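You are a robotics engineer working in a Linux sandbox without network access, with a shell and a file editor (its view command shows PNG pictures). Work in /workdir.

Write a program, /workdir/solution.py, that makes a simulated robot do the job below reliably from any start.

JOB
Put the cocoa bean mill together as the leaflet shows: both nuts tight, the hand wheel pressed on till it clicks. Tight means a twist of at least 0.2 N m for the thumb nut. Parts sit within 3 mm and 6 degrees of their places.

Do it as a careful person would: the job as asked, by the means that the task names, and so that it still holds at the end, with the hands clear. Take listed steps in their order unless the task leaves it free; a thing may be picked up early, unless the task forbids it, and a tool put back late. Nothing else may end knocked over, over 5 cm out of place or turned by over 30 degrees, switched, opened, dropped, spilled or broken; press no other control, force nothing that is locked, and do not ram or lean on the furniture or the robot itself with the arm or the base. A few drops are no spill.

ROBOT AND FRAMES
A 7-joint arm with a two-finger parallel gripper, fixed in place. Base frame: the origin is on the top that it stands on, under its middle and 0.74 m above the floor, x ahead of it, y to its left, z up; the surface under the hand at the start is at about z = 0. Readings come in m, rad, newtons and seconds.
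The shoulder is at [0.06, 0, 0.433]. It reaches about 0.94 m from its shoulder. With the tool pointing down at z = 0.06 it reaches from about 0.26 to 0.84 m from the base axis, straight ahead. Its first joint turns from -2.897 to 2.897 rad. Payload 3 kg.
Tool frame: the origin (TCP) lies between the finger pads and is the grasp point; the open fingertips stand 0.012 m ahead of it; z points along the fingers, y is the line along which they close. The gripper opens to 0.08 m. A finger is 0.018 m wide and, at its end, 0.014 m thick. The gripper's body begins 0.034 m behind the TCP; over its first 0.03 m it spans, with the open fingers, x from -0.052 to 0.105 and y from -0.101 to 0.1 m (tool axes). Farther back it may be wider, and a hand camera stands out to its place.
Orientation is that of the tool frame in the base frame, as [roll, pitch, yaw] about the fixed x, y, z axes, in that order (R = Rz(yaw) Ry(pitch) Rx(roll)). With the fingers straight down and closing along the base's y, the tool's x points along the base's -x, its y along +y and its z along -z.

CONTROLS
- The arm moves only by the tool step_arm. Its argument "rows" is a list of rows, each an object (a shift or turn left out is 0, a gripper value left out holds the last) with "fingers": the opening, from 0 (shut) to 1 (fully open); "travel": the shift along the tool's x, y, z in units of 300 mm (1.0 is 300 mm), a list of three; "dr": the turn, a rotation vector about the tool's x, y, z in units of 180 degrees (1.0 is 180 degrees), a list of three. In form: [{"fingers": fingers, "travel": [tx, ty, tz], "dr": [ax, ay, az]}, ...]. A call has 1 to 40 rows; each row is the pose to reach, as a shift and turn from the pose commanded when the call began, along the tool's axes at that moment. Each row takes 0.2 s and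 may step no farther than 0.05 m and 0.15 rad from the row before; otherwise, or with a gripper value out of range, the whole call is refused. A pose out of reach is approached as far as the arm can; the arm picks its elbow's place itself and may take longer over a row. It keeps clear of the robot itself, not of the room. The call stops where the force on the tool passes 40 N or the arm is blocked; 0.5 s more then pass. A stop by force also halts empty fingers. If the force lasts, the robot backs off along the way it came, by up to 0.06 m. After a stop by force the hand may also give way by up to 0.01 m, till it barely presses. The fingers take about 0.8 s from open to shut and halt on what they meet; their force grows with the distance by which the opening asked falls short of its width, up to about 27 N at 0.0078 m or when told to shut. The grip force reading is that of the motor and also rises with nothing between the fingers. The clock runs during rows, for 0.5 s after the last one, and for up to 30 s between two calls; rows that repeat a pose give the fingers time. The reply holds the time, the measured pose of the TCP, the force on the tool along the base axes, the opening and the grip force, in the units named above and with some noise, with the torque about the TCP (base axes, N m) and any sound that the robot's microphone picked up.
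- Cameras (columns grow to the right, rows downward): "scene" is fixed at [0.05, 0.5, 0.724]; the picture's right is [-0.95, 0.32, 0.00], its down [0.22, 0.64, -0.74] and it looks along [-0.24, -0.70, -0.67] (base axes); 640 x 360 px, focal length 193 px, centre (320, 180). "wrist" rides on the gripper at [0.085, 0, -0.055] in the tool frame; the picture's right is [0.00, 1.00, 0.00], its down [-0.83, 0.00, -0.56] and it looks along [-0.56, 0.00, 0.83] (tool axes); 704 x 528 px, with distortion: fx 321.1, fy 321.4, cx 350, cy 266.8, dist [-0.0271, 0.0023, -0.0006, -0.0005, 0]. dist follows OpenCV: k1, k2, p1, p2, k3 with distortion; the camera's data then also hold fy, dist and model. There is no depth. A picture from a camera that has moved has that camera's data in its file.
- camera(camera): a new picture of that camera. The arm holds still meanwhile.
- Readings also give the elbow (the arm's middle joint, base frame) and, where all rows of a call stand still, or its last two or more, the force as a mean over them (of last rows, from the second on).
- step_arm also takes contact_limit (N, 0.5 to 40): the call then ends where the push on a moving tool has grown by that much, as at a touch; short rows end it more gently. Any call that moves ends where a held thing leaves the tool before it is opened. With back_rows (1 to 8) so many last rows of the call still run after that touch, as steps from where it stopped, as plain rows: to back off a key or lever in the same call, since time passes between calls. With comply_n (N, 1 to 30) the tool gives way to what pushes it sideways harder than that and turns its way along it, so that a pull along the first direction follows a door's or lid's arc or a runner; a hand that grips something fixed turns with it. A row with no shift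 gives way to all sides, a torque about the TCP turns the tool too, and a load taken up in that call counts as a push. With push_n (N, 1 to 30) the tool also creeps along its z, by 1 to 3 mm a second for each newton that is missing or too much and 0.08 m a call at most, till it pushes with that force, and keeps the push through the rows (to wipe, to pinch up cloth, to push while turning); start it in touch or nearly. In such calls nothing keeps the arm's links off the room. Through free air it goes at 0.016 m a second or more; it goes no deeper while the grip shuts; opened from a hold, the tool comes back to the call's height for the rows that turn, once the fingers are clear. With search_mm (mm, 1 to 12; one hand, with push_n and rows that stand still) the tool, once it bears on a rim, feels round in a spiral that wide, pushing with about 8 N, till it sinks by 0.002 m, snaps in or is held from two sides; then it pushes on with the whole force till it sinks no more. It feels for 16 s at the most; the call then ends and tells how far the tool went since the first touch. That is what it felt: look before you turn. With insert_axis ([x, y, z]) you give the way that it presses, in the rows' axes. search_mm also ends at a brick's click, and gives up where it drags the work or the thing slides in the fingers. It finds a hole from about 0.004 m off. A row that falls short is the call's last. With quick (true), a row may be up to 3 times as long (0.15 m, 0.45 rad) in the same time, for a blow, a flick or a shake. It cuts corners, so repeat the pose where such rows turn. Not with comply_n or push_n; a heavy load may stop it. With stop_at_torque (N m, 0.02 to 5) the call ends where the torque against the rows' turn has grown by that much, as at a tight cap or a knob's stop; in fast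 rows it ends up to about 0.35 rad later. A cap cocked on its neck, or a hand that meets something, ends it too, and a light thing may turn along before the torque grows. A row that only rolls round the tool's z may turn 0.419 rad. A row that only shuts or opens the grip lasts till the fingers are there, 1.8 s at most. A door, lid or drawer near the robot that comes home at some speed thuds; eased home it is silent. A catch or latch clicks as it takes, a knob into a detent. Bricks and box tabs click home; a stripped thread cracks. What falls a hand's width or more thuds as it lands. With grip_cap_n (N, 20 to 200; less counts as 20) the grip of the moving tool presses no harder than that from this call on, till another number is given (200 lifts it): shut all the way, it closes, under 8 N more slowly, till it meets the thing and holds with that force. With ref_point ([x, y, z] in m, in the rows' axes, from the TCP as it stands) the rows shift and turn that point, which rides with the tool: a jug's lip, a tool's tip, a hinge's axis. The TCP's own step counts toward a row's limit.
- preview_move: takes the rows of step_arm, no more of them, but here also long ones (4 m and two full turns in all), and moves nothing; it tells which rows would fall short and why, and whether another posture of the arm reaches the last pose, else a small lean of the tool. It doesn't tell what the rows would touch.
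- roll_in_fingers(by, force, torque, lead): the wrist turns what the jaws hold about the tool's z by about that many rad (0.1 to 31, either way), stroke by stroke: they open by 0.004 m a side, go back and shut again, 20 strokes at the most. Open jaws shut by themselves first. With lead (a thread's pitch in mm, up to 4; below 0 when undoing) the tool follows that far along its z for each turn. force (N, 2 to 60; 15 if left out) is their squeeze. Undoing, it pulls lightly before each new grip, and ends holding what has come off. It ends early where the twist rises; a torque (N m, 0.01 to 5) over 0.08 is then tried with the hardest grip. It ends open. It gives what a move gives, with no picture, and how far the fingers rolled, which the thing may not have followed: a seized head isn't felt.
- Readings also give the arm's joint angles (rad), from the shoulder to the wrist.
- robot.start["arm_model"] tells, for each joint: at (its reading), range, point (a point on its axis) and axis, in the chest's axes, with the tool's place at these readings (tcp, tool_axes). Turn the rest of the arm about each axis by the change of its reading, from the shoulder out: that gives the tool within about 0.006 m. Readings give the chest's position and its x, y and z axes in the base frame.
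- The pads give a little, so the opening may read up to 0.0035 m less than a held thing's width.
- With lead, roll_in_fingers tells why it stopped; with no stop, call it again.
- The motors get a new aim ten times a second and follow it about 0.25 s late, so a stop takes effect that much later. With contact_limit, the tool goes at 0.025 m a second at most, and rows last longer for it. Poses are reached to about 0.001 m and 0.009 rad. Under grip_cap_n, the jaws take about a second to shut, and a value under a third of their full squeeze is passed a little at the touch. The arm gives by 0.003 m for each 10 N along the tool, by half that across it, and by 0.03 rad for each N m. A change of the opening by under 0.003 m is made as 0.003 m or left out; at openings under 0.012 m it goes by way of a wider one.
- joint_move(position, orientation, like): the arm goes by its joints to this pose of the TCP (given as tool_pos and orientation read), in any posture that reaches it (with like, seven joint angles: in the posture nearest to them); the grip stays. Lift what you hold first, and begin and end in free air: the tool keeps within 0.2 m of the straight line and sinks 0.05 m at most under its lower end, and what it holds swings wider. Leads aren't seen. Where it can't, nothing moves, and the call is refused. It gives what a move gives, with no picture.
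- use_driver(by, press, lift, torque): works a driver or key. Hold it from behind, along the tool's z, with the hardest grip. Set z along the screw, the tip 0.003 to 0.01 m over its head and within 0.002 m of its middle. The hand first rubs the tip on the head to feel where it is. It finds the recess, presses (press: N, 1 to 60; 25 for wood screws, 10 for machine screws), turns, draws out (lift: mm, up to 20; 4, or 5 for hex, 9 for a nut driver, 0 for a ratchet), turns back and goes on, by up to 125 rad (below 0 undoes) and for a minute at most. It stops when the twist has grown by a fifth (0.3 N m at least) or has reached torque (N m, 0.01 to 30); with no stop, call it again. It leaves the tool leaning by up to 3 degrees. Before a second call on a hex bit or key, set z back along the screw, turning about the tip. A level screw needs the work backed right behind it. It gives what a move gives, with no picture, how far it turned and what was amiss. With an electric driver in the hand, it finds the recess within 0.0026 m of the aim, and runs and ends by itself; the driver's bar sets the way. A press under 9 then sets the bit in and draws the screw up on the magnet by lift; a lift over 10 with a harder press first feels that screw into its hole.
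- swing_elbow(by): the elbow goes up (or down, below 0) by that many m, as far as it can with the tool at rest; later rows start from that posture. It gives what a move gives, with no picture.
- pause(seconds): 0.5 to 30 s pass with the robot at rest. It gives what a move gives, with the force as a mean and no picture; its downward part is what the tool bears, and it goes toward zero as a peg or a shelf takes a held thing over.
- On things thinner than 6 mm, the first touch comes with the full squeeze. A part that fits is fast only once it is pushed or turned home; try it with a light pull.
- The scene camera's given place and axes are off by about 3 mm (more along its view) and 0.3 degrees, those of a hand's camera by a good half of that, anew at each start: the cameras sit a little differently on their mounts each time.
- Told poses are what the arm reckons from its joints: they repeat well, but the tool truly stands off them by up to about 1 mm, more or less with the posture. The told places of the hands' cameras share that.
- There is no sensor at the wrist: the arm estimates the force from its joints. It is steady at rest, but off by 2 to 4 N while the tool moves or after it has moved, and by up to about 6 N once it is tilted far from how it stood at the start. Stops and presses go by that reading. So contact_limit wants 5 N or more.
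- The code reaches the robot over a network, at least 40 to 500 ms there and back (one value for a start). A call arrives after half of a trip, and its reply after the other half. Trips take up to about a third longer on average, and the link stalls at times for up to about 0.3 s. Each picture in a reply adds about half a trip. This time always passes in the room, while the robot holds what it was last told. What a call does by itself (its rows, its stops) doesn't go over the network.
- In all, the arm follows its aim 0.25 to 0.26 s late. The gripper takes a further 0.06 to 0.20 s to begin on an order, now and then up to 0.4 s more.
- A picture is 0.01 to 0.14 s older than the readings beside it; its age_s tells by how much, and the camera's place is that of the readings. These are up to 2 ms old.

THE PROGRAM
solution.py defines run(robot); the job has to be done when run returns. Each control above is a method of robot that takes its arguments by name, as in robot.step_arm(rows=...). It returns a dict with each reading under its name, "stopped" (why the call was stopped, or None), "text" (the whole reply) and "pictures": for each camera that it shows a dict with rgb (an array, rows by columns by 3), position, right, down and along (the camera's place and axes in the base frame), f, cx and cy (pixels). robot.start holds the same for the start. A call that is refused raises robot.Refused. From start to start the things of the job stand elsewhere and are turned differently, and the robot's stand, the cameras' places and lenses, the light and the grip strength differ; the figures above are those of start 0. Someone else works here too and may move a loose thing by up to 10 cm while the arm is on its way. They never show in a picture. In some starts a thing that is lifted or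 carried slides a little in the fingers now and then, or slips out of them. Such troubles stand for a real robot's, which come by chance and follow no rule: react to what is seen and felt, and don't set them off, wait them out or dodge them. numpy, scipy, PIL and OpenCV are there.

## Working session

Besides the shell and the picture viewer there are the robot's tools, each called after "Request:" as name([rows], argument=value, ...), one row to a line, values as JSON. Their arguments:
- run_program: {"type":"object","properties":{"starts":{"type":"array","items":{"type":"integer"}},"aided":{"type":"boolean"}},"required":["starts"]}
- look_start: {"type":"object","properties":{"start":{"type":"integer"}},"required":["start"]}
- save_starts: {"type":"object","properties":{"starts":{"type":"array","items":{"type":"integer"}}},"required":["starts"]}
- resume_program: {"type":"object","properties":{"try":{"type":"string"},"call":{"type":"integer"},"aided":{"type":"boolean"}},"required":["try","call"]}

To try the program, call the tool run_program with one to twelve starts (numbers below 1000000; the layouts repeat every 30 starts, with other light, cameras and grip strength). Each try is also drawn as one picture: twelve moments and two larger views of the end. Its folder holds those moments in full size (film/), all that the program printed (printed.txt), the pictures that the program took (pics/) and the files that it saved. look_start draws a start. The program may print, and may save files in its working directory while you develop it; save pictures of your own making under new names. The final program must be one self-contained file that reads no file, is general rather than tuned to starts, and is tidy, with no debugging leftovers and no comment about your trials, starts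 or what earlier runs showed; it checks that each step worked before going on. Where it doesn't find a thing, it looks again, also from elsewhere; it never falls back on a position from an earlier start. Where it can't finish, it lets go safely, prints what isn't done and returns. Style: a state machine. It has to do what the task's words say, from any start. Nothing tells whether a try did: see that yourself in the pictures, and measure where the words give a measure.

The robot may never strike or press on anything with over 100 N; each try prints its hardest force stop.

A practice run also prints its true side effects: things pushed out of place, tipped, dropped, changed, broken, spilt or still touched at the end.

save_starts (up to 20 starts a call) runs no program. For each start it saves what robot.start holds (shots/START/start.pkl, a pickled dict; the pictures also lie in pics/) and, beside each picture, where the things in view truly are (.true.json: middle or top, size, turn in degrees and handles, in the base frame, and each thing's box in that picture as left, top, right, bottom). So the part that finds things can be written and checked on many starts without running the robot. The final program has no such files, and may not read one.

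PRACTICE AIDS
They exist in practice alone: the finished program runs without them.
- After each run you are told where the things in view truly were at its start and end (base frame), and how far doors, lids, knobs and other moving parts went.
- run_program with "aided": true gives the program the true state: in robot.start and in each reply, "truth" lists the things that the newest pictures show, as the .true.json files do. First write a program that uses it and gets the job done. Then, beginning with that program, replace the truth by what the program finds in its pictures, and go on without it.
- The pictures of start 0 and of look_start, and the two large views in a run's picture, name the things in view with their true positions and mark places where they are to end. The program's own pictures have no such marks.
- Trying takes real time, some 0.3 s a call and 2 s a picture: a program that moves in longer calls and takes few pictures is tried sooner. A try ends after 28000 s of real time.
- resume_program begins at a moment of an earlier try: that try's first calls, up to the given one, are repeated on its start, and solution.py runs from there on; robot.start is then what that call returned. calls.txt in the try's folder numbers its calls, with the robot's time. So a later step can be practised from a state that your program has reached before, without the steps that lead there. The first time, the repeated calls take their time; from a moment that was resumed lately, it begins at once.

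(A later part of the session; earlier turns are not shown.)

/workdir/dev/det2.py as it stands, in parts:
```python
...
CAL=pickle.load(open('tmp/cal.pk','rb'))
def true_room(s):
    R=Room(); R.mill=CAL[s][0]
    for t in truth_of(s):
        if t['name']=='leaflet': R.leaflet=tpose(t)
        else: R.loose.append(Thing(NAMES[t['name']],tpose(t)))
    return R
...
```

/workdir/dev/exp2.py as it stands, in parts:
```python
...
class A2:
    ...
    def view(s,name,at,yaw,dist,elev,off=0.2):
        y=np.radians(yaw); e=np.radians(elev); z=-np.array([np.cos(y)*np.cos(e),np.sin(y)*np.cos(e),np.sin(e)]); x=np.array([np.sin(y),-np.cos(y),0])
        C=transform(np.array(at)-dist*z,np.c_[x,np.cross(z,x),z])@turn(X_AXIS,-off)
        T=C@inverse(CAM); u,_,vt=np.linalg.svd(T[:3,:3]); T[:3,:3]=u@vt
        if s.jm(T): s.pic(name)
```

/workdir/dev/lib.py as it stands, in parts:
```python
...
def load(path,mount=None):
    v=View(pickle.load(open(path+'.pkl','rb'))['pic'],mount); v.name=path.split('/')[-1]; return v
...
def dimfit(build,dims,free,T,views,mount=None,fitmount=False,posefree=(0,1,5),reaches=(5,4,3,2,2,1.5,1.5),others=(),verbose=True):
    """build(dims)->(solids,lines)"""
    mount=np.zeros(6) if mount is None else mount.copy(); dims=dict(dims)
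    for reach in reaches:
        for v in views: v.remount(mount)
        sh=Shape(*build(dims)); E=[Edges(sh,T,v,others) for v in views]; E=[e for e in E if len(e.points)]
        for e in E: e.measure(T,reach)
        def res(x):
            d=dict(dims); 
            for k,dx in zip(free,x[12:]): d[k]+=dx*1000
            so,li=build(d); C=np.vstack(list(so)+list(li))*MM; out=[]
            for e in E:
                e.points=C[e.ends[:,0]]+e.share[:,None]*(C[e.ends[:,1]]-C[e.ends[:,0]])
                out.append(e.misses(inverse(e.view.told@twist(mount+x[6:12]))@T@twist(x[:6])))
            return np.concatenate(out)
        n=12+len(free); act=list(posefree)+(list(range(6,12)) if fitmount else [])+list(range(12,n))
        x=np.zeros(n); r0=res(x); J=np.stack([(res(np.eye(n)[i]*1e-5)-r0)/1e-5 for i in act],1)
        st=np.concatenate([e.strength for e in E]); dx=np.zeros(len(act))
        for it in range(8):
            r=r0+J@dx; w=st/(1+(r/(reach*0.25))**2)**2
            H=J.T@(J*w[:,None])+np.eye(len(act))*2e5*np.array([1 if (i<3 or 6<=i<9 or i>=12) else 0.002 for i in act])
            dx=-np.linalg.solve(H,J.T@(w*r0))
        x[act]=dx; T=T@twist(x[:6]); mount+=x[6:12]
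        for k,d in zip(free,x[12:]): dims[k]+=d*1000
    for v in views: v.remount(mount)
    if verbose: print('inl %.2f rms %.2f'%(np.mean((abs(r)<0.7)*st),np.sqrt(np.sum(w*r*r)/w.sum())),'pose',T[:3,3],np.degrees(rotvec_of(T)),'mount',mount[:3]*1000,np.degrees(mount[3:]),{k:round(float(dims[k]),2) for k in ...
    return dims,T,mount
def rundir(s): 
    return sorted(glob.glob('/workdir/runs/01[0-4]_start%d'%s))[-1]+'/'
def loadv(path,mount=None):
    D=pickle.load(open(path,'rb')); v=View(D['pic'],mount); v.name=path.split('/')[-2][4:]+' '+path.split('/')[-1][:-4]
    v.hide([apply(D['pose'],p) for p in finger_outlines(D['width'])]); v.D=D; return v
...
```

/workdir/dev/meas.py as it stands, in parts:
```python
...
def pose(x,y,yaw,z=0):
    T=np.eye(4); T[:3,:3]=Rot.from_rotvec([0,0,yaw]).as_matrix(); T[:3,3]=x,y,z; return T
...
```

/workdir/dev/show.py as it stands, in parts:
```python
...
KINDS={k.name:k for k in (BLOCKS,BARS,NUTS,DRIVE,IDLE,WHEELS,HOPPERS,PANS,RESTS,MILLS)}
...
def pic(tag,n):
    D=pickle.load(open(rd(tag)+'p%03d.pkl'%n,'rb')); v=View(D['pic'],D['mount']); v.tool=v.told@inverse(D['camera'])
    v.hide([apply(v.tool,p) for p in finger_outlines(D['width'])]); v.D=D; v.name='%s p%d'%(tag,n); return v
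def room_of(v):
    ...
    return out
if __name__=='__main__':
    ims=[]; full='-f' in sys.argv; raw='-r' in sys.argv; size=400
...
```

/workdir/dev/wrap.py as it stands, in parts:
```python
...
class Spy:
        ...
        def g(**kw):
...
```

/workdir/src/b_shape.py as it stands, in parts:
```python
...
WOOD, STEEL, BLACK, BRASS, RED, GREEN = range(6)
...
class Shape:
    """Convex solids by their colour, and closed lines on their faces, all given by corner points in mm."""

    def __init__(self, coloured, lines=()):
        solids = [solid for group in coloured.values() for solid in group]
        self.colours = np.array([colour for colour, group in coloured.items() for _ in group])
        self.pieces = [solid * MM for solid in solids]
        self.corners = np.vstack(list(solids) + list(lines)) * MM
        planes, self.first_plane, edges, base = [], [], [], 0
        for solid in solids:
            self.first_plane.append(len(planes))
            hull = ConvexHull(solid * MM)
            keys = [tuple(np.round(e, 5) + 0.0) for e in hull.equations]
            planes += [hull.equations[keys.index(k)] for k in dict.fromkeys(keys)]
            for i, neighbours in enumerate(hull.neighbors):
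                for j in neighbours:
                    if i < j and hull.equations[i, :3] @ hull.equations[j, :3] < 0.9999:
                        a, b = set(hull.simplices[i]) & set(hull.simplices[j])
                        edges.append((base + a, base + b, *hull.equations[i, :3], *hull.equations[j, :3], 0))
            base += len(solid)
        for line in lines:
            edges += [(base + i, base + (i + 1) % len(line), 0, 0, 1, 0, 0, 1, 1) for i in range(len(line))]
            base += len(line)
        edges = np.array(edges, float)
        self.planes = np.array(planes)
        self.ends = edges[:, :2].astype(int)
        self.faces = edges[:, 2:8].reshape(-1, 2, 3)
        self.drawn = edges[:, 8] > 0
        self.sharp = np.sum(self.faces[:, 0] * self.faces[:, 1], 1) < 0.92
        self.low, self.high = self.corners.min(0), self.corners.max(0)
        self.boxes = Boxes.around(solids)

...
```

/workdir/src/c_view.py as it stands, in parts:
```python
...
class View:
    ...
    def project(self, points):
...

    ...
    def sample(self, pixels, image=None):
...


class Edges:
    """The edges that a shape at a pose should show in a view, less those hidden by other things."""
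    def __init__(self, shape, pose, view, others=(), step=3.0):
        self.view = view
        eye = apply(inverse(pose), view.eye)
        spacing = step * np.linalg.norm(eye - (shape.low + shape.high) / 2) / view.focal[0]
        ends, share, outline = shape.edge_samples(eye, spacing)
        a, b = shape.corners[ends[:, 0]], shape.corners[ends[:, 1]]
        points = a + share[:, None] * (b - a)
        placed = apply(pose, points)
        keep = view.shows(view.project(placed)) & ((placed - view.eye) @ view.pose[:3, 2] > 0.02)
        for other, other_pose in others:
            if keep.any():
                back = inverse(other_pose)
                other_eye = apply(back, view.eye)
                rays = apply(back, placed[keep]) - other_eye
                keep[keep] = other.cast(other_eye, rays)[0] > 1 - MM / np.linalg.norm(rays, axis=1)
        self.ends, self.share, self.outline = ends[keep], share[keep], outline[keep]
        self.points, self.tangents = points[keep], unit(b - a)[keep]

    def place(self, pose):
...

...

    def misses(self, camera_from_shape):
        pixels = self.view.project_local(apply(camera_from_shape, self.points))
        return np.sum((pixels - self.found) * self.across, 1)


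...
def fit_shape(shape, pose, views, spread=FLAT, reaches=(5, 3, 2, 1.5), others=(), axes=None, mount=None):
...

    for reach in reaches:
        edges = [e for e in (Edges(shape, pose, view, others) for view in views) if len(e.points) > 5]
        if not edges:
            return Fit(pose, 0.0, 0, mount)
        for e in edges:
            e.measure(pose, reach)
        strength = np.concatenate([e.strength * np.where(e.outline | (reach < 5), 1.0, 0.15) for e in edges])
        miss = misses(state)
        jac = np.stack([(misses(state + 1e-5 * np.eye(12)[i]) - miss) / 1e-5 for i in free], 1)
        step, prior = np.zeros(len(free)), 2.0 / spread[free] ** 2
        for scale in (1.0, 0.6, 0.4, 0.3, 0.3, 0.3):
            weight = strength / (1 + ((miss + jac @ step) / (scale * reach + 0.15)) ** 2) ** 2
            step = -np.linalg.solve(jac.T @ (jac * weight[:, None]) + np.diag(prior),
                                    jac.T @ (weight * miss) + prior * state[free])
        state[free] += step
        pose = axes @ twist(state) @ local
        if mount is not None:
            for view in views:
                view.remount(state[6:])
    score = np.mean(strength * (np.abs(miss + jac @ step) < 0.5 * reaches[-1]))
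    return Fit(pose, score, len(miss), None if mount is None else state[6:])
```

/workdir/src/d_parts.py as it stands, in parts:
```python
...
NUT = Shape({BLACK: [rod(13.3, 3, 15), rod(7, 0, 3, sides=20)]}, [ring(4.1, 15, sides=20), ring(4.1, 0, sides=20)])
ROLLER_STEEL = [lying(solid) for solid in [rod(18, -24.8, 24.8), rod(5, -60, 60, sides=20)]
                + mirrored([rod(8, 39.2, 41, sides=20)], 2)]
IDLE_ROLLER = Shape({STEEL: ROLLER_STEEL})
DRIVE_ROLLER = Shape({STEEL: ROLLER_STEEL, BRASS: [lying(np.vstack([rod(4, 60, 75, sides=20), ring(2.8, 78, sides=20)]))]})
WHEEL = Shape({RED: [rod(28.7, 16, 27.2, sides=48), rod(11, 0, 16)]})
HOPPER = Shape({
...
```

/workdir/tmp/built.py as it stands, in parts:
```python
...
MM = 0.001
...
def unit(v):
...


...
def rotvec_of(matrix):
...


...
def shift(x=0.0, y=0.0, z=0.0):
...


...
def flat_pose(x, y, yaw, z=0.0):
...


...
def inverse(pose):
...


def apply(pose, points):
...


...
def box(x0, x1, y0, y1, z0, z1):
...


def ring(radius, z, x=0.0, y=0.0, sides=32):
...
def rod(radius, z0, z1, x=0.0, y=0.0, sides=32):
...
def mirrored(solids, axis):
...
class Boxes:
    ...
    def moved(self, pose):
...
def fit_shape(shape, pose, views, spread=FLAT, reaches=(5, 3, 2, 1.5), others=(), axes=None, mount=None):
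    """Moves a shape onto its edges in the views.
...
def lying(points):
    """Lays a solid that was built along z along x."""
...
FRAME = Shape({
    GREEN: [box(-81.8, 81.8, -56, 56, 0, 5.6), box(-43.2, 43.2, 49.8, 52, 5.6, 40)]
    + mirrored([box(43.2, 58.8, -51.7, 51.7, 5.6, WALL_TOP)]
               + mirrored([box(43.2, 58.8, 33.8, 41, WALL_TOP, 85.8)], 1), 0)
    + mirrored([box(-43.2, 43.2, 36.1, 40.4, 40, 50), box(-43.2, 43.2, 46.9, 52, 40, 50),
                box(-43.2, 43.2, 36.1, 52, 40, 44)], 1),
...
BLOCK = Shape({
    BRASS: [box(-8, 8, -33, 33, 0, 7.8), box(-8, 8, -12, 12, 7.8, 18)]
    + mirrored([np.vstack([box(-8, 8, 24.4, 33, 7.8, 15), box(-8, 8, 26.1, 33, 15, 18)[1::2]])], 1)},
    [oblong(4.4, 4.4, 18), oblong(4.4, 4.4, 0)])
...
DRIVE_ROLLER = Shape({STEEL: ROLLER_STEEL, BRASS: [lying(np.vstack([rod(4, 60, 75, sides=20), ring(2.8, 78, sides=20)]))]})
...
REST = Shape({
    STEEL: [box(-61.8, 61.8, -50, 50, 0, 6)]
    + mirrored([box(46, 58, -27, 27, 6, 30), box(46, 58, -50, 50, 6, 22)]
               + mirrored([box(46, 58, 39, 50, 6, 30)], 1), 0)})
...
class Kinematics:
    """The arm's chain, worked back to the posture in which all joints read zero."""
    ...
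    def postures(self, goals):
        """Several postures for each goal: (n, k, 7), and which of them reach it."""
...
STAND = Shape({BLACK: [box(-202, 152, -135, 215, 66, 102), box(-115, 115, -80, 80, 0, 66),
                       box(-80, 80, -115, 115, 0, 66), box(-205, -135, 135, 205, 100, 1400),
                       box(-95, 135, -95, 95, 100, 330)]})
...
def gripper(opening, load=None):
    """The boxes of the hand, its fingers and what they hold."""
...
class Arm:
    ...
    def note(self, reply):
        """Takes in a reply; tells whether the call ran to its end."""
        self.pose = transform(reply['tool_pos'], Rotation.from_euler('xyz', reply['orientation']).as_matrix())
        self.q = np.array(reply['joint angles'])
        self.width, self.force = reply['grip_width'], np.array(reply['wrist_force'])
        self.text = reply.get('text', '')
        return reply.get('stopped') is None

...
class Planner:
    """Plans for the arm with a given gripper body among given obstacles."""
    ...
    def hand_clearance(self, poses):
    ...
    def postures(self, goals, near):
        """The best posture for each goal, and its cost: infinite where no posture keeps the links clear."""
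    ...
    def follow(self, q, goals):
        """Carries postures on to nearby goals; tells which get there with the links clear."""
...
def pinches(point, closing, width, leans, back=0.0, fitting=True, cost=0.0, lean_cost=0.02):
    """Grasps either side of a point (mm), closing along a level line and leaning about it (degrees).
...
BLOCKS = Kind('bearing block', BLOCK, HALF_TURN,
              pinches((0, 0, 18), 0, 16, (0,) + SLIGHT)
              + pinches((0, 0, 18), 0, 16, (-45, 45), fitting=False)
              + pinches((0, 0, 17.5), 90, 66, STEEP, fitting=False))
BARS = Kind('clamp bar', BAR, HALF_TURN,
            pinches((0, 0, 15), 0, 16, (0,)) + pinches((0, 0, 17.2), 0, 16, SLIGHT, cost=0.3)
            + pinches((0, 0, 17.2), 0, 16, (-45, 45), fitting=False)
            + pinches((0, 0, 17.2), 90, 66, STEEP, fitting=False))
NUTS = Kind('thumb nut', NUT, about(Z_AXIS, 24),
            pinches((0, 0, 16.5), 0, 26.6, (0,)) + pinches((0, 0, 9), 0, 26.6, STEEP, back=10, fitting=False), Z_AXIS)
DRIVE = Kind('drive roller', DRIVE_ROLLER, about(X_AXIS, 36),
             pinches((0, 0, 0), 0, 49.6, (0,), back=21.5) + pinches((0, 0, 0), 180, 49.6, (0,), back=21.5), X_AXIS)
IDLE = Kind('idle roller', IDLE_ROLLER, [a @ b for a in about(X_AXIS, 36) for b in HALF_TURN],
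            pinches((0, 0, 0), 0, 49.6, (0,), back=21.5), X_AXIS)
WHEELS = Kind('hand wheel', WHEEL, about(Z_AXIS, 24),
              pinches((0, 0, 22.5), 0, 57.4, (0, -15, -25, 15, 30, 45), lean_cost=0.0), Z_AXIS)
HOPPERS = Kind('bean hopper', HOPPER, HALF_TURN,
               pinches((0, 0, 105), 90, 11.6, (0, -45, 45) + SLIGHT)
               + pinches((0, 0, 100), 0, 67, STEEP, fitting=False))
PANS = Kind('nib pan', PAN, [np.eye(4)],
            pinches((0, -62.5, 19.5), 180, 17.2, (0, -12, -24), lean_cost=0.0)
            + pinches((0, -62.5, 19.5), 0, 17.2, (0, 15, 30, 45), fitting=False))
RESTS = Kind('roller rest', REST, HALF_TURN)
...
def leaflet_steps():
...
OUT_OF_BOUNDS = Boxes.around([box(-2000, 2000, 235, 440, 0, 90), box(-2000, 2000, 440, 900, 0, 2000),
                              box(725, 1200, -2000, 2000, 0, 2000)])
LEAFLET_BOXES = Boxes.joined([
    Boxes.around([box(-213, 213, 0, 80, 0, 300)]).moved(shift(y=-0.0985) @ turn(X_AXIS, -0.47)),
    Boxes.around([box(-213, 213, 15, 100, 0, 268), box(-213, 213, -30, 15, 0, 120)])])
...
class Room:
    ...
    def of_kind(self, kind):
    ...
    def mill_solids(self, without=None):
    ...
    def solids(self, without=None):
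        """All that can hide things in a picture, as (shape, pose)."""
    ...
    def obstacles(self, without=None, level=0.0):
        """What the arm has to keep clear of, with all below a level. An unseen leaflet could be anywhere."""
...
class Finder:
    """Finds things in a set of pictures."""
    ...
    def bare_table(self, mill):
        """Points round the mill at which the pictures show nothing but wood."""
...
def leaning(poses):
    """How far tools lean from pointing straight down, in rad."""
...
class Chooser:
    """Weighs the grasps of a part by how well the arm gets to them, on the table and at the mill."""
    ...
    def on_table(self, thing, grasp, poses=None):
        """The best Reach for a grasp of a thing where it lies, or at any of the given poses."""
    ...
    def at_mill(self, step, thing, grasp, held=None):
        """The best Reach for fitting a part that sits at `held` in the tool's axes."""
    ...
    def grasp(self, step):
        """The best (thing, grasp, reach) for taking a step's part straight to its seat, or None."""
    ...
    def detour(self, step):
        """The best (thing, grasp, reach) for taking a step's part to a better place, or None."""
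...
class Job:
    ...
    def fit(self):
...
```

View /workdir/tmp/a.png

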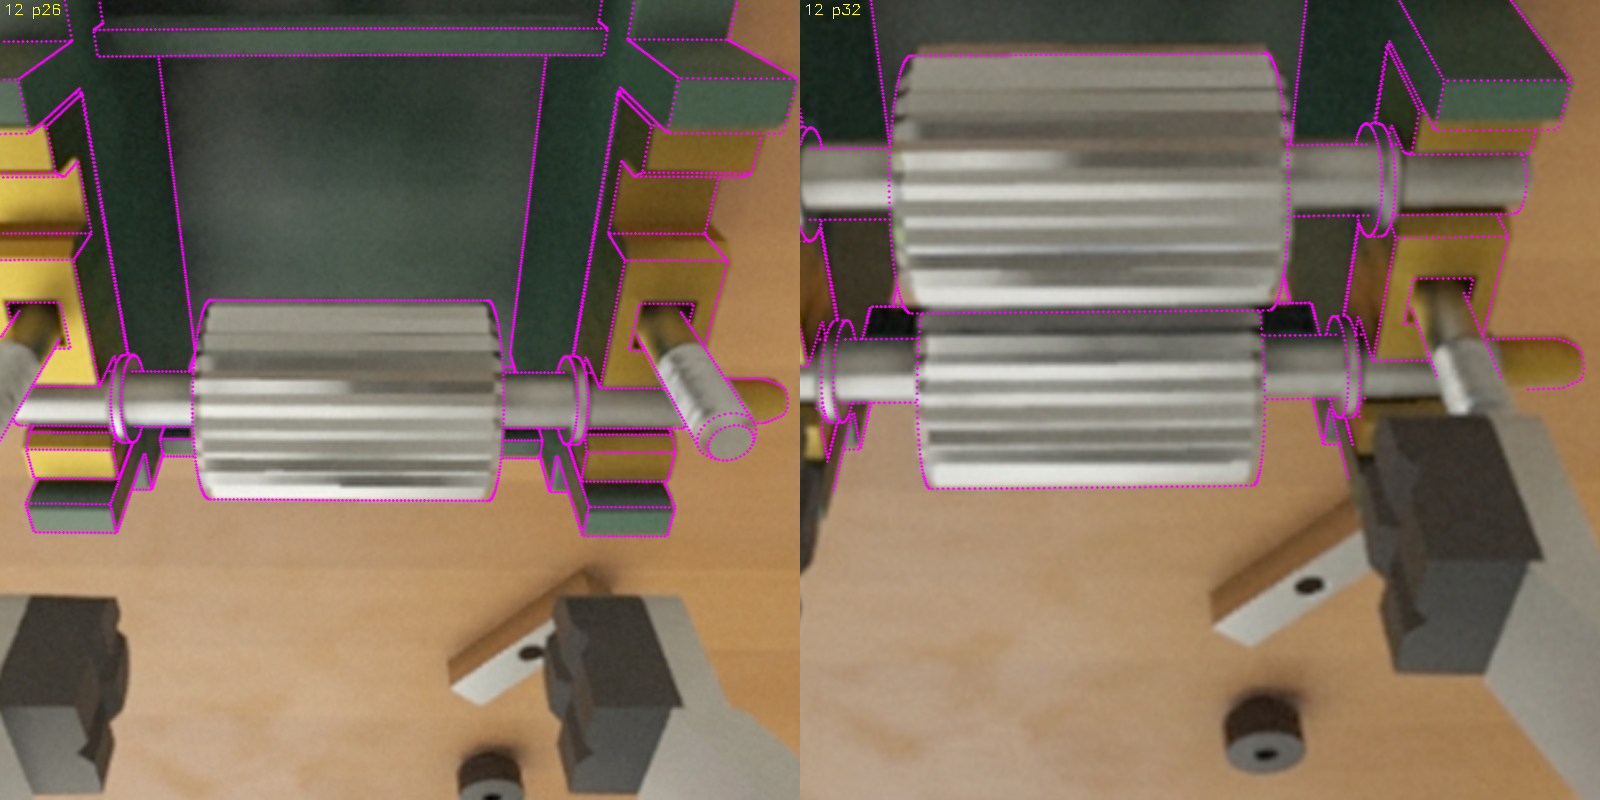

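```bash
cd /workdir && export OMP_NUM_THREADS=1 OPENBLAS_NUM_THREADS=1; sed -i 's/sh=Shape(\*build(dims));/so,li=build(dims); sh=Shape({STEEL:so},li);/' dev/lib.py; cat > dev/t3.py <<'EOF'
from show import *
def build(d,tip=True):
    s=[rod(d['R'],-d['h'],d['h']),rod(d['r'],-d['L'],d['L'],sides=20)]+mirrored([rod(d['c'],d['c0'],d['c1'],sides=20)],2)
    if tip: s+=[np.vstack([rod(d['t'],d['L'],d['t0'],sides=20),ring(d['t2'],d['t1'],sides=20)])]
    return [lying(x) for x in s],[]
d0=dict(R=18,h=24.8,r=5,L=60,c=8,c0=39.2,c1=41,t=4,t0=75,t1=78,t2=2.8)
for n,kind,y in ((26,DRIVE,-1),(32,IDLE,1),(32,DRIVE,-1),(22,DRIVE,0),(28,IDLE,0),(21,DRIVE,0),(27,IDLE,0)):
    v=pic('12',n); M=v.D['mill']; R=room_of(v)
    if y:
        f=fit_shape(FRAME,M,[v],(0.001, 0.001, 0.0006, 0.002, 0.002, 0.003),(5,3,2,1.5),[(KINDS[k].shape,p) for k,p in v.D['fitted']]); M=f.pose
        T=M@shift(0,y*0.0183,0.0746); others=[(FRAME,M)]+[(BLOCK,M@flat_pose(x,0,0,0.0618)) for x in (-.051,.051)]+([(DRIVE_ROLLER,M@shift(0,-y*0.0183,0.0746))] if n>30 else [])
    else:
        T=v.D['thing'][1].copy(); T[2,3]=0.027; others=[(REST,R.of_kind(RESTS)[0].pose)]
    d,T2,_=dimfit(lambda d:build(d,kind is DRIVE),d0,['R','h','r','L','c','c0','c1']+(['t','t0','t1'] if kind is DRIVE else []),T,[v],v.D['mount'],others=others,reaches=(3,2,2,1.5,1.5),verbose=False)
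    print(n,kind.name,(inverse(T)@T2)[:3,3]*1000,{k:round(float(x),2) for k,x in d.items()})
EOF
python3 dev/t3.py; python3 dev/show.py 12:22,23,28,29,30,31,35,36
```

```text
26 drive roller [-0.1287  0.0934  0.    ] {'R': 17.89, 'h': 24.8, 'r': 4.93, 'L': 60.2, 'c': 8.2, 'c0': 39.49, 'c1': 41.01, 't': 3.92, 't0': 76.58, 't1': 77.91, 't2': 2.8}
32 idle roller [ 0.0191  0.6025 -0.    ] {'R': 17.5, 'h': 24.55, 'r': 5.45, 'L': 59.72, 'c': 7.07, 'c0': 39.49, 'c1': 41.77, 't': 4.0, 't0': 75.0, 't1': 78.0, 't2': 2.8}
32 drive roller [-0.1971  0.6388 -0.    ] {'R': 18.04, 'h': 24.79, 'r': 4.68, 'L': 60.0, 'c': 7.87, 'c0': 39.35, 'c1': 41.07, 't': 3.72, 't0': 76.52, 't1': 77.74, 't2': 2.8}
22 drive roller [ 0.06   -0.1888  0.    ] {'R': 18.02, 'h': 24.78, 'r': 4.96, 'L': 60.21, 'c': 8.04, 'c0': 39.54, 'c1': 41.04, 't': 3.97, 't0': 76.74, 't1': 77.97, 't2': 2.8}
28 idle roller [-0.4524 -0.0486  0.    ] {'R': 18.02, 'h': 24.74, 'r': 5.02, 'L': 59.98, 'c': 8.1, 'c0': 39.44, 'c1': 40.98, 't': 4.0, 't0': 75.0, 't1': 78.0, 't2': 2.8}
21 drive roller [0.6073 0.3608 0.    ] {'R': 17.71, 'h': 25.02, 'r': 6.3, 'L': 59.95, 'c': 9.43, 'c0': 39.41, 'c1': 40.84, 't': 3.24, 't0': 74.38, 't1': 77.07, 't2': 2.8}
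27 idle roller [0.3511 0.0585 0.    ] {'R': 17.71, 'h': 24.96, 'r': 4.63, 'L': 60.03, 'c': 7.82, 'c0': 39.56, 'c1': 41.26, 't': 4.0, 't0': 75.0, 't1': 78.0, 't2': 2.8}
```

View /workdir/tmp/a.png

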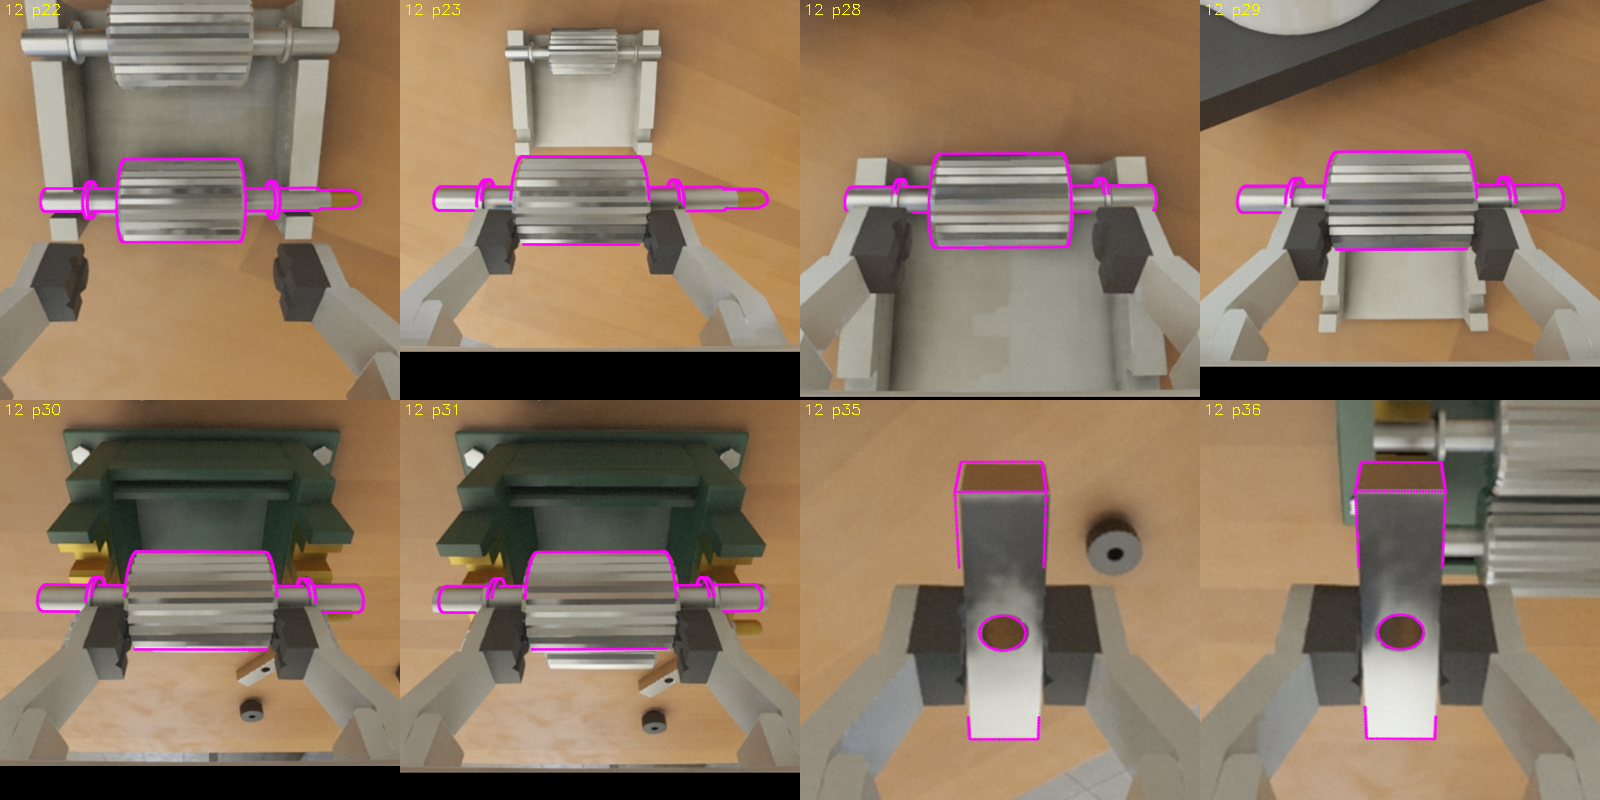

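```bash
cd /workdir && export OMP_NUM_THREADS=1 OPENBLAS_NUM_THREADS=1; python3 - <<'EOF'
p='src/b_shape.py'; s=open(p).read()
s=s.replace('''    """Convex solids by their colour, and closed lines on their faces, all given by corner points in mm."""

    def __init__(self, coloured, lines=()):''','''    """Convex solids by their colour, and closed lines on their faces, all given by corner points in mm.

    The first `rough` solids stand for the thing only roughly, and their edges count for little.
    """

    def __init__(self, coloured, lines=(), rough=0):''')
s=s.replace('''        planes, self.first_plane, edges, base''','''        self.trust = np.where(np.arange(len(self.corners)) < sum(map(len, solids[:rough])), 0.1, 1.0)
        planes, self.first_plane, edges, base''')
open(p,'w').write(s)
p='src/c_view.py'; s=open(p).read()
s=s.replace('''        self.points, self.tangents = points[keep], unit(b - a)[keep]
''','''        self.points, self.tangents, self.trust = points[keep], unit(b - a)[keep], shape.trust[ends[keep, 0]]
''')
s=s.replace('''    def misses(self, camera_from_shape):''','''    def contrast(self, poses):
        """How much the picture changes across the samples, from 0 to 1, at each of many poses."""
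        placed = self.points @ poses[:, :3, :3].transpose(0, 2, 1) + poses[:, None, :3, 3]
        pixels = self.view.project(placed)
        change = self.view.sample(pixels + 1.5 * self.across) - self.view.sample(pixels - 1.5 * self.across)
        return np.minimum(np.linalg.norm(change, axis=2) / 25, 1) @ self.trust / self.trust.sum()

    def misses(self, camera_from_shape):''')
s=s.replace('''        miss = misses(state)
''','''        trust = np.concatenate([e.trust for e in edges])
        miss = misses(state)
''')
s=s.replace("weight = strength / (1","weight = trust * strength / (1")
s=s.replace("score = np.mean(strength * (np.abs(miss + jac @ step) < 0.5 * reaches[-1]))","score = np.average(strength * (np.abs(miss + jac @ step) < 0.5 * reaches[-1]), weights=trust)")
s=s.rstrip()+'''


def search_shape(shape, pose, view, ranges, spread, others=(), axes=None):
    """Like fit_shape, but it first tries all of a grid of shifts and turns, given as six lists of values."""
    axes = shift(*pose[:3, 3]) if axes is None else axes
    grid = np.array(list(itertools.product(*ranges)), float)
    moves = np.tile(np.eye(4), (len(grid), 1, 1))
    moves[:, :3, :3], moves[:, :3, 3] = Rotation.from_rotvec(grid[:, 3:]).as_matrix(), grid[:, :3]
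    poses, seeds = axes @ moves @ inverse(axes) @ pose, [pose]
    edges = Edges(shape, pose, view, others, step=6.0)
    if len(edges.points) > 5:
        edges.place(pose)
        contrast = np.concatenate([edges.contrast(batch) for batch in np.array_split(poses, len(poses) // 3000 + 1)])
        pitch = np.array([np.ptp(values) / max(len(values) - 1, 1) + 1e-9 for values in ranges])
        for _ in range(5):
            seeds.append(poses[contrast.argmax()])
            contrast[np.all(np.abs(grid - grid[contrast.argmax()]) < 1.5 * pitch, axis=1)] = 0
    fits = [fit_shape(shape, seed, [view], spread, (3, 2.5, 2, 1.5), others, axes) for seed in seeds]
    return max(fits, key=lambda fit: fit.score + 0.04 * (fit is fits[0]))


def span(low, high, step):
    return np.arange(low, high + step / 2, step)


'''
open(p,'w').write(s)
p='src/d_parts.py'; s=open(p).read()
s=s.replace("mirrored([rod(8, 39.2, 41, sides=20)], 2)","mirrored([rod(8, 39.5, 41, sides=20)], 2)").replace("rod(18, -24.8, 24.8)","rod(17.8, -24.8, 24.8)")
s=s.replace("IDLE_ROLLER = Shape({STEEL: ROLLER_STEEL})","IDLE_ROLLER = Shape({STEEL: ROLLER_STEEL}, rough=1)")
s=s.replace("DRIVE_ROLLER = Shape({STEEL: ROLLER_STEEL, BRASS: [lying(np.vstack([rod(4, 60, 75, sides=20), ring(2.8, 78, sides=20)]))]})",
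"""DRIVE_ROLLER = Shape({STEEL: ROLLER_STEEL,
                      BRASS: [lying(np.vstack([rod(4, 60, 76.6, sides=20), ring(2.8, 78, sides=20)]))]}, rough=1)""")
open(p,'w').write(s)
EOF
cat > dev/t3.py <<'EOF'
from show import *
import time
for n in (11,12,13,17,18,19,23,24,25,29,30,31,35,36,37):
    v=pic('12',n); R=room_of(v); k=KINDS[v.D['thing'][0]]; t0=time.time()
    if n in (11,17,23,29,35): H=v.D['held']
    f=search_shape(k.shape,v.tool@H,v,(span(-.008,.008,.001),[0],span(-.004,.008,.001),[0],span(-.3,.3,.03) if k.axis is None else [0],[0]),(0.002,0.0005,0.002,0.01,0.05,0.01),R.mill_solids(),v.tool)
    T=inverse(v.tool)@f.pose
    print(n,k.name,'%.2f'%f.score,H[:3,3]*1000,T[:3,3]*1000,np.degrees(rotvec_of(T@inverse(H))),'%.2f'%(time.time()-t0))
EOF
python3 dev/t3.py
cat > dev/plan1.py <<'EOF'
from det2 import *
class FakeArm:
    def __init__(s,start):
        s.kinematics=Kinematics(start); s.q=np.array(start['joint angles'])
ST=pickle.load(open(glob.glob('/workdir/shots/*/start.pkl')[0],'rb'))
def desc(r): 
    return 'lean %.0f c%.1f'%(np.degrees(leaning(r.work)),r.cost)
def full_room(s):
    R=true_room(s); f='tmp/bare%d.pk'%s
    if not os.path.exists(f): pickle.dump(Finder([loadv(f,CAL[s][1]) for f in sorted(glob.glob(rundir(s)+'s?.pkl'))]).bare_table(R.mill),open(f,'wb'))
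    R.bare=pickle.load(open(f,'rb')); return R
def short(n): return n.replace('bearing ','').replace('clamp ','').replace('thumb ','').replace('left ','L').replace('right ','R').replace('hand ','').replace('bean ','').replace('nib ','')
if __name__=='__main__':
  for s in map(int,sys.argv[1:]):
    R=full_room(s); arm=FakeArm(ST); C=Chooser(arm,R); out=[]; t0=time.time()
    for st in leaflet_steps():
        b=C.grasp(st)
        if b is None:
            b=C.detour(st)
            if b is None:
                th=R.of_kind(st.kind)[0]; out.append('%s:NONE(pick %d seat %d at %s r%.2f)'%(short(st.name),any(C.on_table(th,g) is not None for g in st.kind.grasps),any(C.at_mill(st,th,g) is not None for g in st.kind.grasps if g.fitting),np.round(apply(inverse(R.mill),th.pose[:3,3])[:2]*1000).astype(int),np.hypot(*th.pose[:2,3])))
            else: th=b[0]; out.append(short(st.name)+'*')
        else: th=b[0]
        R.loose.remove(th); th.pose=R.mill@st.seat; R.fitted.append(th)
    print(s,'%.0fs'%(time.time()-t0),' '.join(out),flush=True)
EOF
(python3 dev/plan1.py $(seq 0 14) > tmp/d1.txt 2>&1 &  python3 dev/plan1.py $(seq 15 29) > tmp/d2.txt 2>&1; wait); cat tmp/d1.txt tmp/d2.txt
```

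```text
11 bearing block 0.81 [-0.133 -0.    18.399] [ 0.3687  0.4603 18.1435] [-0.0057 -0.0242 -0.1648] 0.13
12 bearing block 0.78 [-0.133 -0.    18.399] [ 0.3118  0.4813 18.1542] [-0.0781 -0.1077 -0.1551] 0.12
13 bearing block 0.78 [-0.133 -0.    18.399] [ 0.2406  0.4656 18.1905] [-0.0109 -0.1398 -0.1563] 0.11
17 bearing block 0.71 [ 0.3708 -0.     18.5006] [ 0.5671  0.4145 18.2112] [ 0.2756 -0.0177  0.388 ] 0.12
18 bearing block 0.75 [ 0.3708 -0.     18.5006] [ 0.5468  0.4067 18.2098] [ 0.2355 -0.0151  0.3537] 0.12
19 bearing block 0.78 [ 0.3708 -0.     18.5006] [ 0.5641  0.4255 18.1985] [ 0.2203 -0.0161  0.2945] 0.13
23 drive roller 0.77 [ 0.8921  0.     21.8192] [ 0.872   0.3862 21.8463] [ 0.1583  0.1648 -0.1019] 0.10
24 drive roller 0.70 [ 0.8921  0.     21.8192] [ 0.8621  0.3915 21.894 ] [ 0.1635  0.0808 -0.0546] 0.10
25 drive roller 0.63 [ 0.8921  0.     21.8192] [ 0.8796  0.3809 21.861 ] [ 0.1061  0.0517 -0.0516] 0.10
29 idle roller 0.82 [-0.1503  0.     21.6096] [-0.237   0.2618 21.6056] [ 0.075   0.2652 -0.0132] 0.10
30 idle roller 0.73 [-0.1503  0.     21.6096] [-0.3204  0.2363 21.58  ] [ 0.0932 -0.0198 -0.091 ] 0.09
31 idle roller 0.63 [-0.1503  0.     21.6096] [-0.3229  0.2306 21.589 ] [ 0.1116 -0.0839 -0.1022] 0.09
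35 clamp bar 0.91 [-3.038  -0.     17.0312] [-4.0986  0.4696 17.8504] [-0.1041 -0.5201  0.4393] 0.09
36 clamp bar 0.89 [-3.038  -0.     17.0312] [-3.9411  0.4997 17.8054] [-0.2182 -0.6342  0.451 ] 0.10
37 clamp bar 0.93 [-3.038  -0.     17.0312] [-4.2058  0.4607 17.7523] [-0.1412 -0.0272  0.4224] 0.09
0 5s Rblock* Rbar* pan:NONE(pick 0 seat 1 at [265 103] r0.79)
1 4s Rblock* pan:NONE(pick 0 seat 1 at [120  96] r0.65)
2 4s idle roller:NONE(pick 0 seat 1 at [-204   52] r0.24) Rbar:NONE(pick 0 seat 1 at [-176  121] r0.25) pan:NONE(pick 0 seat 1 at [197 -42] r0.65)
3 3s Rblock:NONE(pick 0 seat 1 at [ 30 142] r0.65) pan:NONE(pick 0 seat 1 at [-104  133] r0.55)
4 5s Lblock* Rblock* Rnut:NONE(pick 0 seat 1 at [ 156 -107] r0.27) pan:NONE(pick 1 seat 0 at [261 139] r0.42)
5 7s Rbar* Lnut* Rnut:NONE(pick 0 seat 1 at [379 -91] r0.20) wheel:NONE(pick 1 seat 0 at [360  83] r0.37)
6 5s Rbar* Rnut*
7 6s Rbar* Rnut:NONE(pick 0 seat 1 at [109 -89] r0.62) wheel:NONE(pick 1 seat 0 at [256  38] r0.80) pan:NONE(pick 0 seat 1 at [ 88 141] r0.70)
8 5s hopper* pan:NONE(pick 0 seat 1 at [320 178] r0.87)
9 4s Rblock* Rbar* pan:NONE(pick 0 seat 1 at [218 125] r0.40)
10 6s Rblock:NONE(pick 0 seat 1 at [  4 158] r0.50) Rbar* Rnut:NONE(pick 0 seat 1 at [ 152 -110] r0.20) wheel:NONE(pick 1 seat 0 at [ -14 -146] r0.31) pan:NONE(pick 1 seat 0 at [423  63] r0.36)
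11 6s Lbar* Rbar:NONE(pick 0 seat 1 at [-261  186] r0.27) wheel:NONE(pick 0 seat 1 at [101   8] r0.64) hopper:NONE(pick 0 seat 1 at [ 351 -152] r0.93)
Traceback (most recent call last):
  File "/workdir/dev/plan1.py", line 15, in <module>
    R=full_room(s); arm=FakeArm(ST); C=Chooser(arm,R); out=[]; t0=time.time()
  File "/workdir/dev/plan1.py", line 10, in full_room
    if not os.path.exists(f): pickle.dump(Finder([loadv(f,CAL[s][1]) for f in sorted(glob.glob(rundir(s)+'s?.pkl'))]).bare_table(R.mill),open(f,'wb'))
                                          ~~~~~~~~~~~~~~~~~~~~~~~~~~~~~~~~~~~~~~~~~~~~~~~~~~~~~~~~~~~~~~~~~~~~~~~~~~~~~~~~~~~~~~^^^^^^^^
  File "/workdir/tmp/built.py", line 1160, in bare_table
    return points[np.max(wood, 0) > 0.88]
                  ~~~~~~^^^^^^^^^
ValueError: zero-size array to reduction operation maximum which has no identity
15 4s Rblock:NONE(pick 0 seat 1 at [-231  184] r0.83) Rbar* Rnut:NONE(pick 0 seat 1 at [ 234 -205] r0.24)
16 6s Rblock* Rnut* wheel:NONE(pick 0 seat 1 at [298  67] r0.89)
17 7s Rblock* Rnut* hopper:NONE(pick 0 seat 1 at [393 -75] r0.93) pan*
18 7s Rnut* wheel:NONE(pick 1 seat 0 at [   7 -203] r0.59) pan*
19 8s Lblock* Rblock* Rbar* Rnut:NONE(pick 0 seat 1 at [211 190] r0.80) wheel:NONE(pick 1 seat 0 at [ 148 -233] r0.63)
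20 4s Rbar:NONE(pick 0 seat 1 at [-289  144] r0.86) pan:NONE(pick 0 seat 1 at [ 270 -155] r0.23)
21 4s Lblock* Rblock*
22 6s Rblock:NONE(pick 0 seat 1 at [-50  92] r0.52) hopper* pan:NONE(pick 0 seat 1 at [ 310 -134] r0.75)
23 4s Rblock:NONE(pick 0 seat 1 at [-286  203] r0.89) hopper*
24 4s Rblock* pan:NONE(pick 0 seat 1 at [157  97] r0.73)
25 4s Rblock* Rbar* Rnut*
26 6s Rblock* Rbar* wheel* pan:NONE(pick 0 seat 1 at [324  72] r0.90)
27 4s Rblock:NONE(pick 0 seat 1 at [-463   40] r0.89) pan:NONE(pick 0 seat 1 at [240  76] r0.37)
28 6s Rblock* Rbar:NONE(pick 0 seat 1 at [  3 117] r0.63) Rnut* hopper* pan:NONE(pick 0 seat 1 at [175  78] r0.76)
29 8s wheel:NONE(pick 1 seat 0 at [ 156 -149] r0.65) hopper:NONE(pick 0 seat 1 at [359  33] r0.89)
```

```bash
cd /workdir && export OMP_NUM_THREADS=1 OPENBLAS_NUM_THREADS=1; sed -i "s/01\[0-4\]_start/01[0-3]_start/" dev/lib.py; cat > dev/plan3.py <<'EOF'
from plan1 import *
LE=list(range(-25,50,5))
def fam(kind):
    G=[]
    def add(tag,point,closing,width,leans,slack=4,back=0):
        for g in pinches(point,closing,width,leans,back=back)[::2]:
            g.opening=(width+2*slack)*MM; g.tag=tag; G.append(g)
    if kind in (BLOCKS,BARS):
        add('across',(0,0,17.5),0,16,LE); add('along',(0,0,17.5),90,66,LE)
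        for y in (-26,26): add('end',(0,y,17.5),0,16,LE)
        for d in (-15,15,-30,30):
            add('skew%d'%abs(d),(0,0,17.5),d,16/np.cos(np.radians(d))+18*abs(np.tan(np.radians(d))),LE)
            for y in (-24,24): add('endskew',(0,y,17.5),d,16/np.cos(np.radians(d))+18*abs(np.tan(np.radians(d))),LE)
    if kind is NUTS: add('n',(0,0,17),0,26.6,LE)
    if kind is WHEELS: add('w',(0,0,22.5),0,57.4,LE+[50,55])
    if kind in (DRIVE,IDLE):
        add('r',(0,0,0),0,49.6,(0,),back=21); add('r',(0,0,0),180,49.6,(0,),back=21); 
        for c in (90,270): add('dia',(0,0,3),c,36,LE,slack=3)
    if kind is HOPPERS:
        L=list(range(-60,80,10)); add('handle',(0,0,105),90,11.6,L); add('body',(0,0,100),0,67,L)
        for x in (-22,22): add('hend',(x,0,105),90,11.6,L)
        for y in (-35,35): add('bend',(0,y,98),0,67,L)
        for y in (-28,28):
            for x in (-32,32): add('wall',(x,y,100),0,4,L)
    if kind is PANS:
        for c in (0,180):
            add('handle',(0,-60,19.5),c,17.2,LE)
            for y in (-30,0,30):
                for x in (-40,40): add('side',(x,y,28),c,2.4,LE+[50,55])
            for x,y in ((-25,-46.6),(25,-46.6),(0,46.6),(-25,46.6),(25,46.6)): add('end',(x,y,28),c+90,2.4,LE+[50,55])
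    return G
def sweep(R,arm,th):
    G=fam(th.kind); res={}
    for tag in dict.fromkeys(g.tag for g in G):
        gs=[g for g in G if g.tag==tag]; W=np.array([th.pose@t@g.pose for g in gs for t in th.kind.twins]); W=W[leaning(W)<1.35]
        P=Planner(arm,gripper(max(g.opening for g in gs)),R.obstacles(without=th))
        c=P.hand_clearance(W); ok=c>0.002
        W2=W[ok]; n_ik=n_arm=n_up=0
        if len(W2):
            W2=W2[np.random.default_rng(0).permutation(len(W2))[:150]]
            q,r=arm.kinematics.postures(W2); n_ik=r.any(1).sum()
            q,cost=P.postures(W2,arm.q); good=np.isfinite(cost); n_arm=good.sum()
            if n_arm:
                _,g2=P.follow(q[good],shift(z=0.03)@W2[good]); n_up=(g2&(P.hand_clearance(shift(z=0.03)@W2[good])>0.002)).sum()
        res[tag]='%d/%d/%d/%d'%(ok.sum(),n_ik,n_arm,n_up) if ok.any() else 'c%.0f'%(c.max()*1000)
    return res
if __name__=='__main__':
  for s in map(int,sys.argv[1:]):
    R=full_room(s); arm=FakeArm(ST); C=Chooser(arm,R)
    for st in leaflet_steps():
        b=C.grasp(st) or C.detour(st)
        if b is None:
            th=R.of_kind(st.kind)[0]
            if not any(C.on_table(th,g) is not None for g in st.kind.grasps):
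                print(s,short(st.name),np.round(apply(inverse(R.mill),th.pose[:3,3])[:2]*1000).astype(int),'r%.2f'%np.hypot(*th.pose[:2,3]),' '.join('%s:%s'%kv for kv in sweep(R,arm,th).items()),flush=True)
        else: th=b[0]
        R.loose.remove(th); th.pose=R.mill@st.seat; R.fitted.append(th)
EOF
(python3 dev/plan3.py $(seq 0 14) > tmp/d1.txt 2>&1 &  python3 dev/plan3.py $(seq 15 29) > tmp/d2.txt 2>&1; wait); cat tmp/d1.txt tmp/d2.txt
```

```text
0 pan [265 103] r0.79 handle:30/14/12/12 side:100/77/71/71 end:140/109/109/109
1 pan [120  96] r0.65 handle:c-17 side:22/16/16/16 end:82/82/73/73
2 idle roller [-204   52] r0.24 r:c-1 dia:2/2/2/2
2 Rbar [-176  121] r0.25 across:c-27 along:c-3 end:c-23 skew15:c-17 endskew:c-8 skew30:c-2
2 pan [197 -42] r0.65 handle:c0 side:137/133/133/133 end:119/116/116/116
3 Rblock [ 30 142] r0.65 across:c-13 along:c2 end:c-9 skew15:c-14 endskew:c-0 skew30:c-3
3 pan [-104  133] r0.55 handle:c-15 side:25/25/25/23 end:63/63/57/57
4 Rnut [ 156 -107] r0.27 n:c-10
5 Rnut [379 -91] r0.20 n:c-7
7 Rnut [109 -89] r0.62 n:c-4
7 pan [ 88 141] r0.70 handle:4/4/4/3 side:50/50/49/48 end:22/18/17/17
8 pan [320 178] r0.87 handle:c-21 side:8/0/0/0 end:46/19/19/19
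9 pan [218 125] r0.40 handle:c2 side:95/95/94/94 end:119/119/113/113
10 Rblock [  4 158] r0.50 across:c-2 along:c-4 end:c-3 skew15:c2 endskew:8/8/8/8 skew30:3/3/3/3
10 Rnut [ 152 -110] r0.20 n:3/3/1/0
11 Rbar [-261  186] r0.27 across:c-41 along:c-14 end:c-30 skew15:c-31 endskew:c-29 skew30:c-29
11 wheel [101   8] r0.64 w:3/2/2/1
11 hopper [ 351 -152] r0.93 handle:28/0/0/0 body:28/0/0/0 hend:56/7/7/7 bend:56/6/6/6 wall:112/11/11/11
12 Rbar [-17 105] r0.51 across:c-10 along:c-3 end:c-1 skew15:4/4/4/4 endskew:14/14/13/13 skew30:7/7/5/5
13 Rnut [ 139 -114] r0.28 n:c-8
14 Rblock [-337  111] r0.89 across:8/0/0/0 along:16/0/0/0 end:23/0/0/0 skew15:30/0/0/0 endskew:87/1/1/1 skew30:21/0/0/0
15 Rblock [-231  184] r0.83 across:c-41 along:6/0/0/0 end:c-41 skew15:c-41 endskew:c-32 skew30:c-33
15 Rnut [ 234 -205] r0.24 n:c-3
16 wheel [298  67] r0.89 w:384/0/0/0
17 hopper [393 -75] r0.93 handle:28/0/0/0 body:28/0/0/0 hend:56/9/9/9 bend:56/6/6/6 wall:112/11/11/11
19 Rnut [211 190] r0.80 n:c-9
20 Rbar [-289  144] r0.86 across:15/0/0/0 along:c-9 end:33/0/0/0 skew15:28/0/0/0 endskew:111/8/8/8 skew30:23/5/5/5
20 pan [ 270 -155] r0.23 handle:c-30 side:52/52/51/51 end:46/46/46/46
22 Rblock [-50  92] r0.52 across:c-4 along:c-6 end:c2 skew15:3/3/2/2 endskew:13/13/9/9 skew30:4/4/2/2
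22 pan [ 310 -134] r0.75 handle:30/10/10/10 side:204/99/99/99 end:170/94/90/90
23 Rblock [-286  203] r0.89 across:c-41 along:2/0/0/0 end:c-41 skew15:c-41 endskew:c-41 skew30:c-41
24 pan [157  97] r0.73 handle:7/6/6/6 side:79/58/45/44 end:72/70/70/70
26 pan [324  72] r0.90 handle:20/0/0/0 side:190/0/0/0 end:147/10/9/9
27 Rblock [-463   40] r0.89 across:30/0/0/0 along:30/0/0/0 end:60/0/0/0 skew15:60/0/0/0 endskew:240/9/9/9 skew30:60/0/0/0
27 pan [240  76] r0.37 handle:16/16/16/16 side:152/150/142/142 end:150/150/148/148
28 Rbar [  3 117] r0.63 across:c-10 along:c-14 end:c-13 skew15:c1 endskew:4/4/2/2 skew30:1/1/1/1
28 pan [175  78] r0.76 handle:4/4/4/4 side:133/108/102/100 end:73/41/33/33
29 hopper [359  33] r0.89 handle:28/0/0/0 body:28/0/0/0 hend:56/0/0/0 bend:55/9/9/9 wall:111/17/17/17
```

```bash
cd /workdir && export OMP_NUM_THREADS=1 OPENBLAS_NUM_THREADS=1; cat > dev/plot.py <<'EOF'
from plan1 import *
def plot(R,title='',extra=(),sc=0.42,W=520,H=340):
    im=np.full((H,W,3),255,np.uint8); back=inverse(R.mill)
    def px(P): P=apply(back,P); return np.round(np.c_[W/2+P[:,0]*1000*sc,H/2-10-P[:,1]*1000*sc]).astype(np.int32)
    def boxes(B,col,fill=True):
        for T,h in zip(B.poses,B.halves):
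            c=cv2.convexHull(px(apply(T,box(-h[0],h[0],-h[1],h[1],-h[2],h[2]))))
            cv2.fillConvexPoly(im,c,col) if fill else cv2.polylines(im,[c],True,col,1)
    boxes(OUT_OF_BOUNDS.moved(R.mill),(200,200,255),False); boxes(LEAFLET_BOXES.moved(R.leaflet),(0,160,255),False); boxes(STAND.boxes,(90,90,90),False)
    boxes(FRAME.boxes.moved(R.mill),(0,120,0))
    COL={BLOCKS:(0,190,220),BARS:(160,100,100),NUTS:(0,0,0),WHEELS:(0,0,255),HOPPERS:(255,0,200),PANS:(255,150,0),RESTS:(200,200,200),DRIVE:(90,90,90),IDLE:(130,130,130)}
    for t in sorted(R.loose+R.fitted,key=lambda t:t.kind is not RESTS): boxes(t.kind.shape.boxes.moved(t.pose),COL[t.kind])
    for r in (0.3,0.84): cv2.polylines(im,[px(ring(r,0,0.06,0,64))],True,(180,220,180),1)
    for B in extra: boxes(B,(255,0,0),False)
    cv2.putText(im,title,(3,14),0,0.5,(0,0,0),1); im[-1]=0; im[:,-1]=0
    return im
if __name__=='__main__':
    grid([plot(true_room(int(s)),s) for s in sys.argv[1:]],3)
EOF
python3 dev/plot.py 2 3 4 5 7 10 11 15 16 19 23 18
```

```text
(no output)
```

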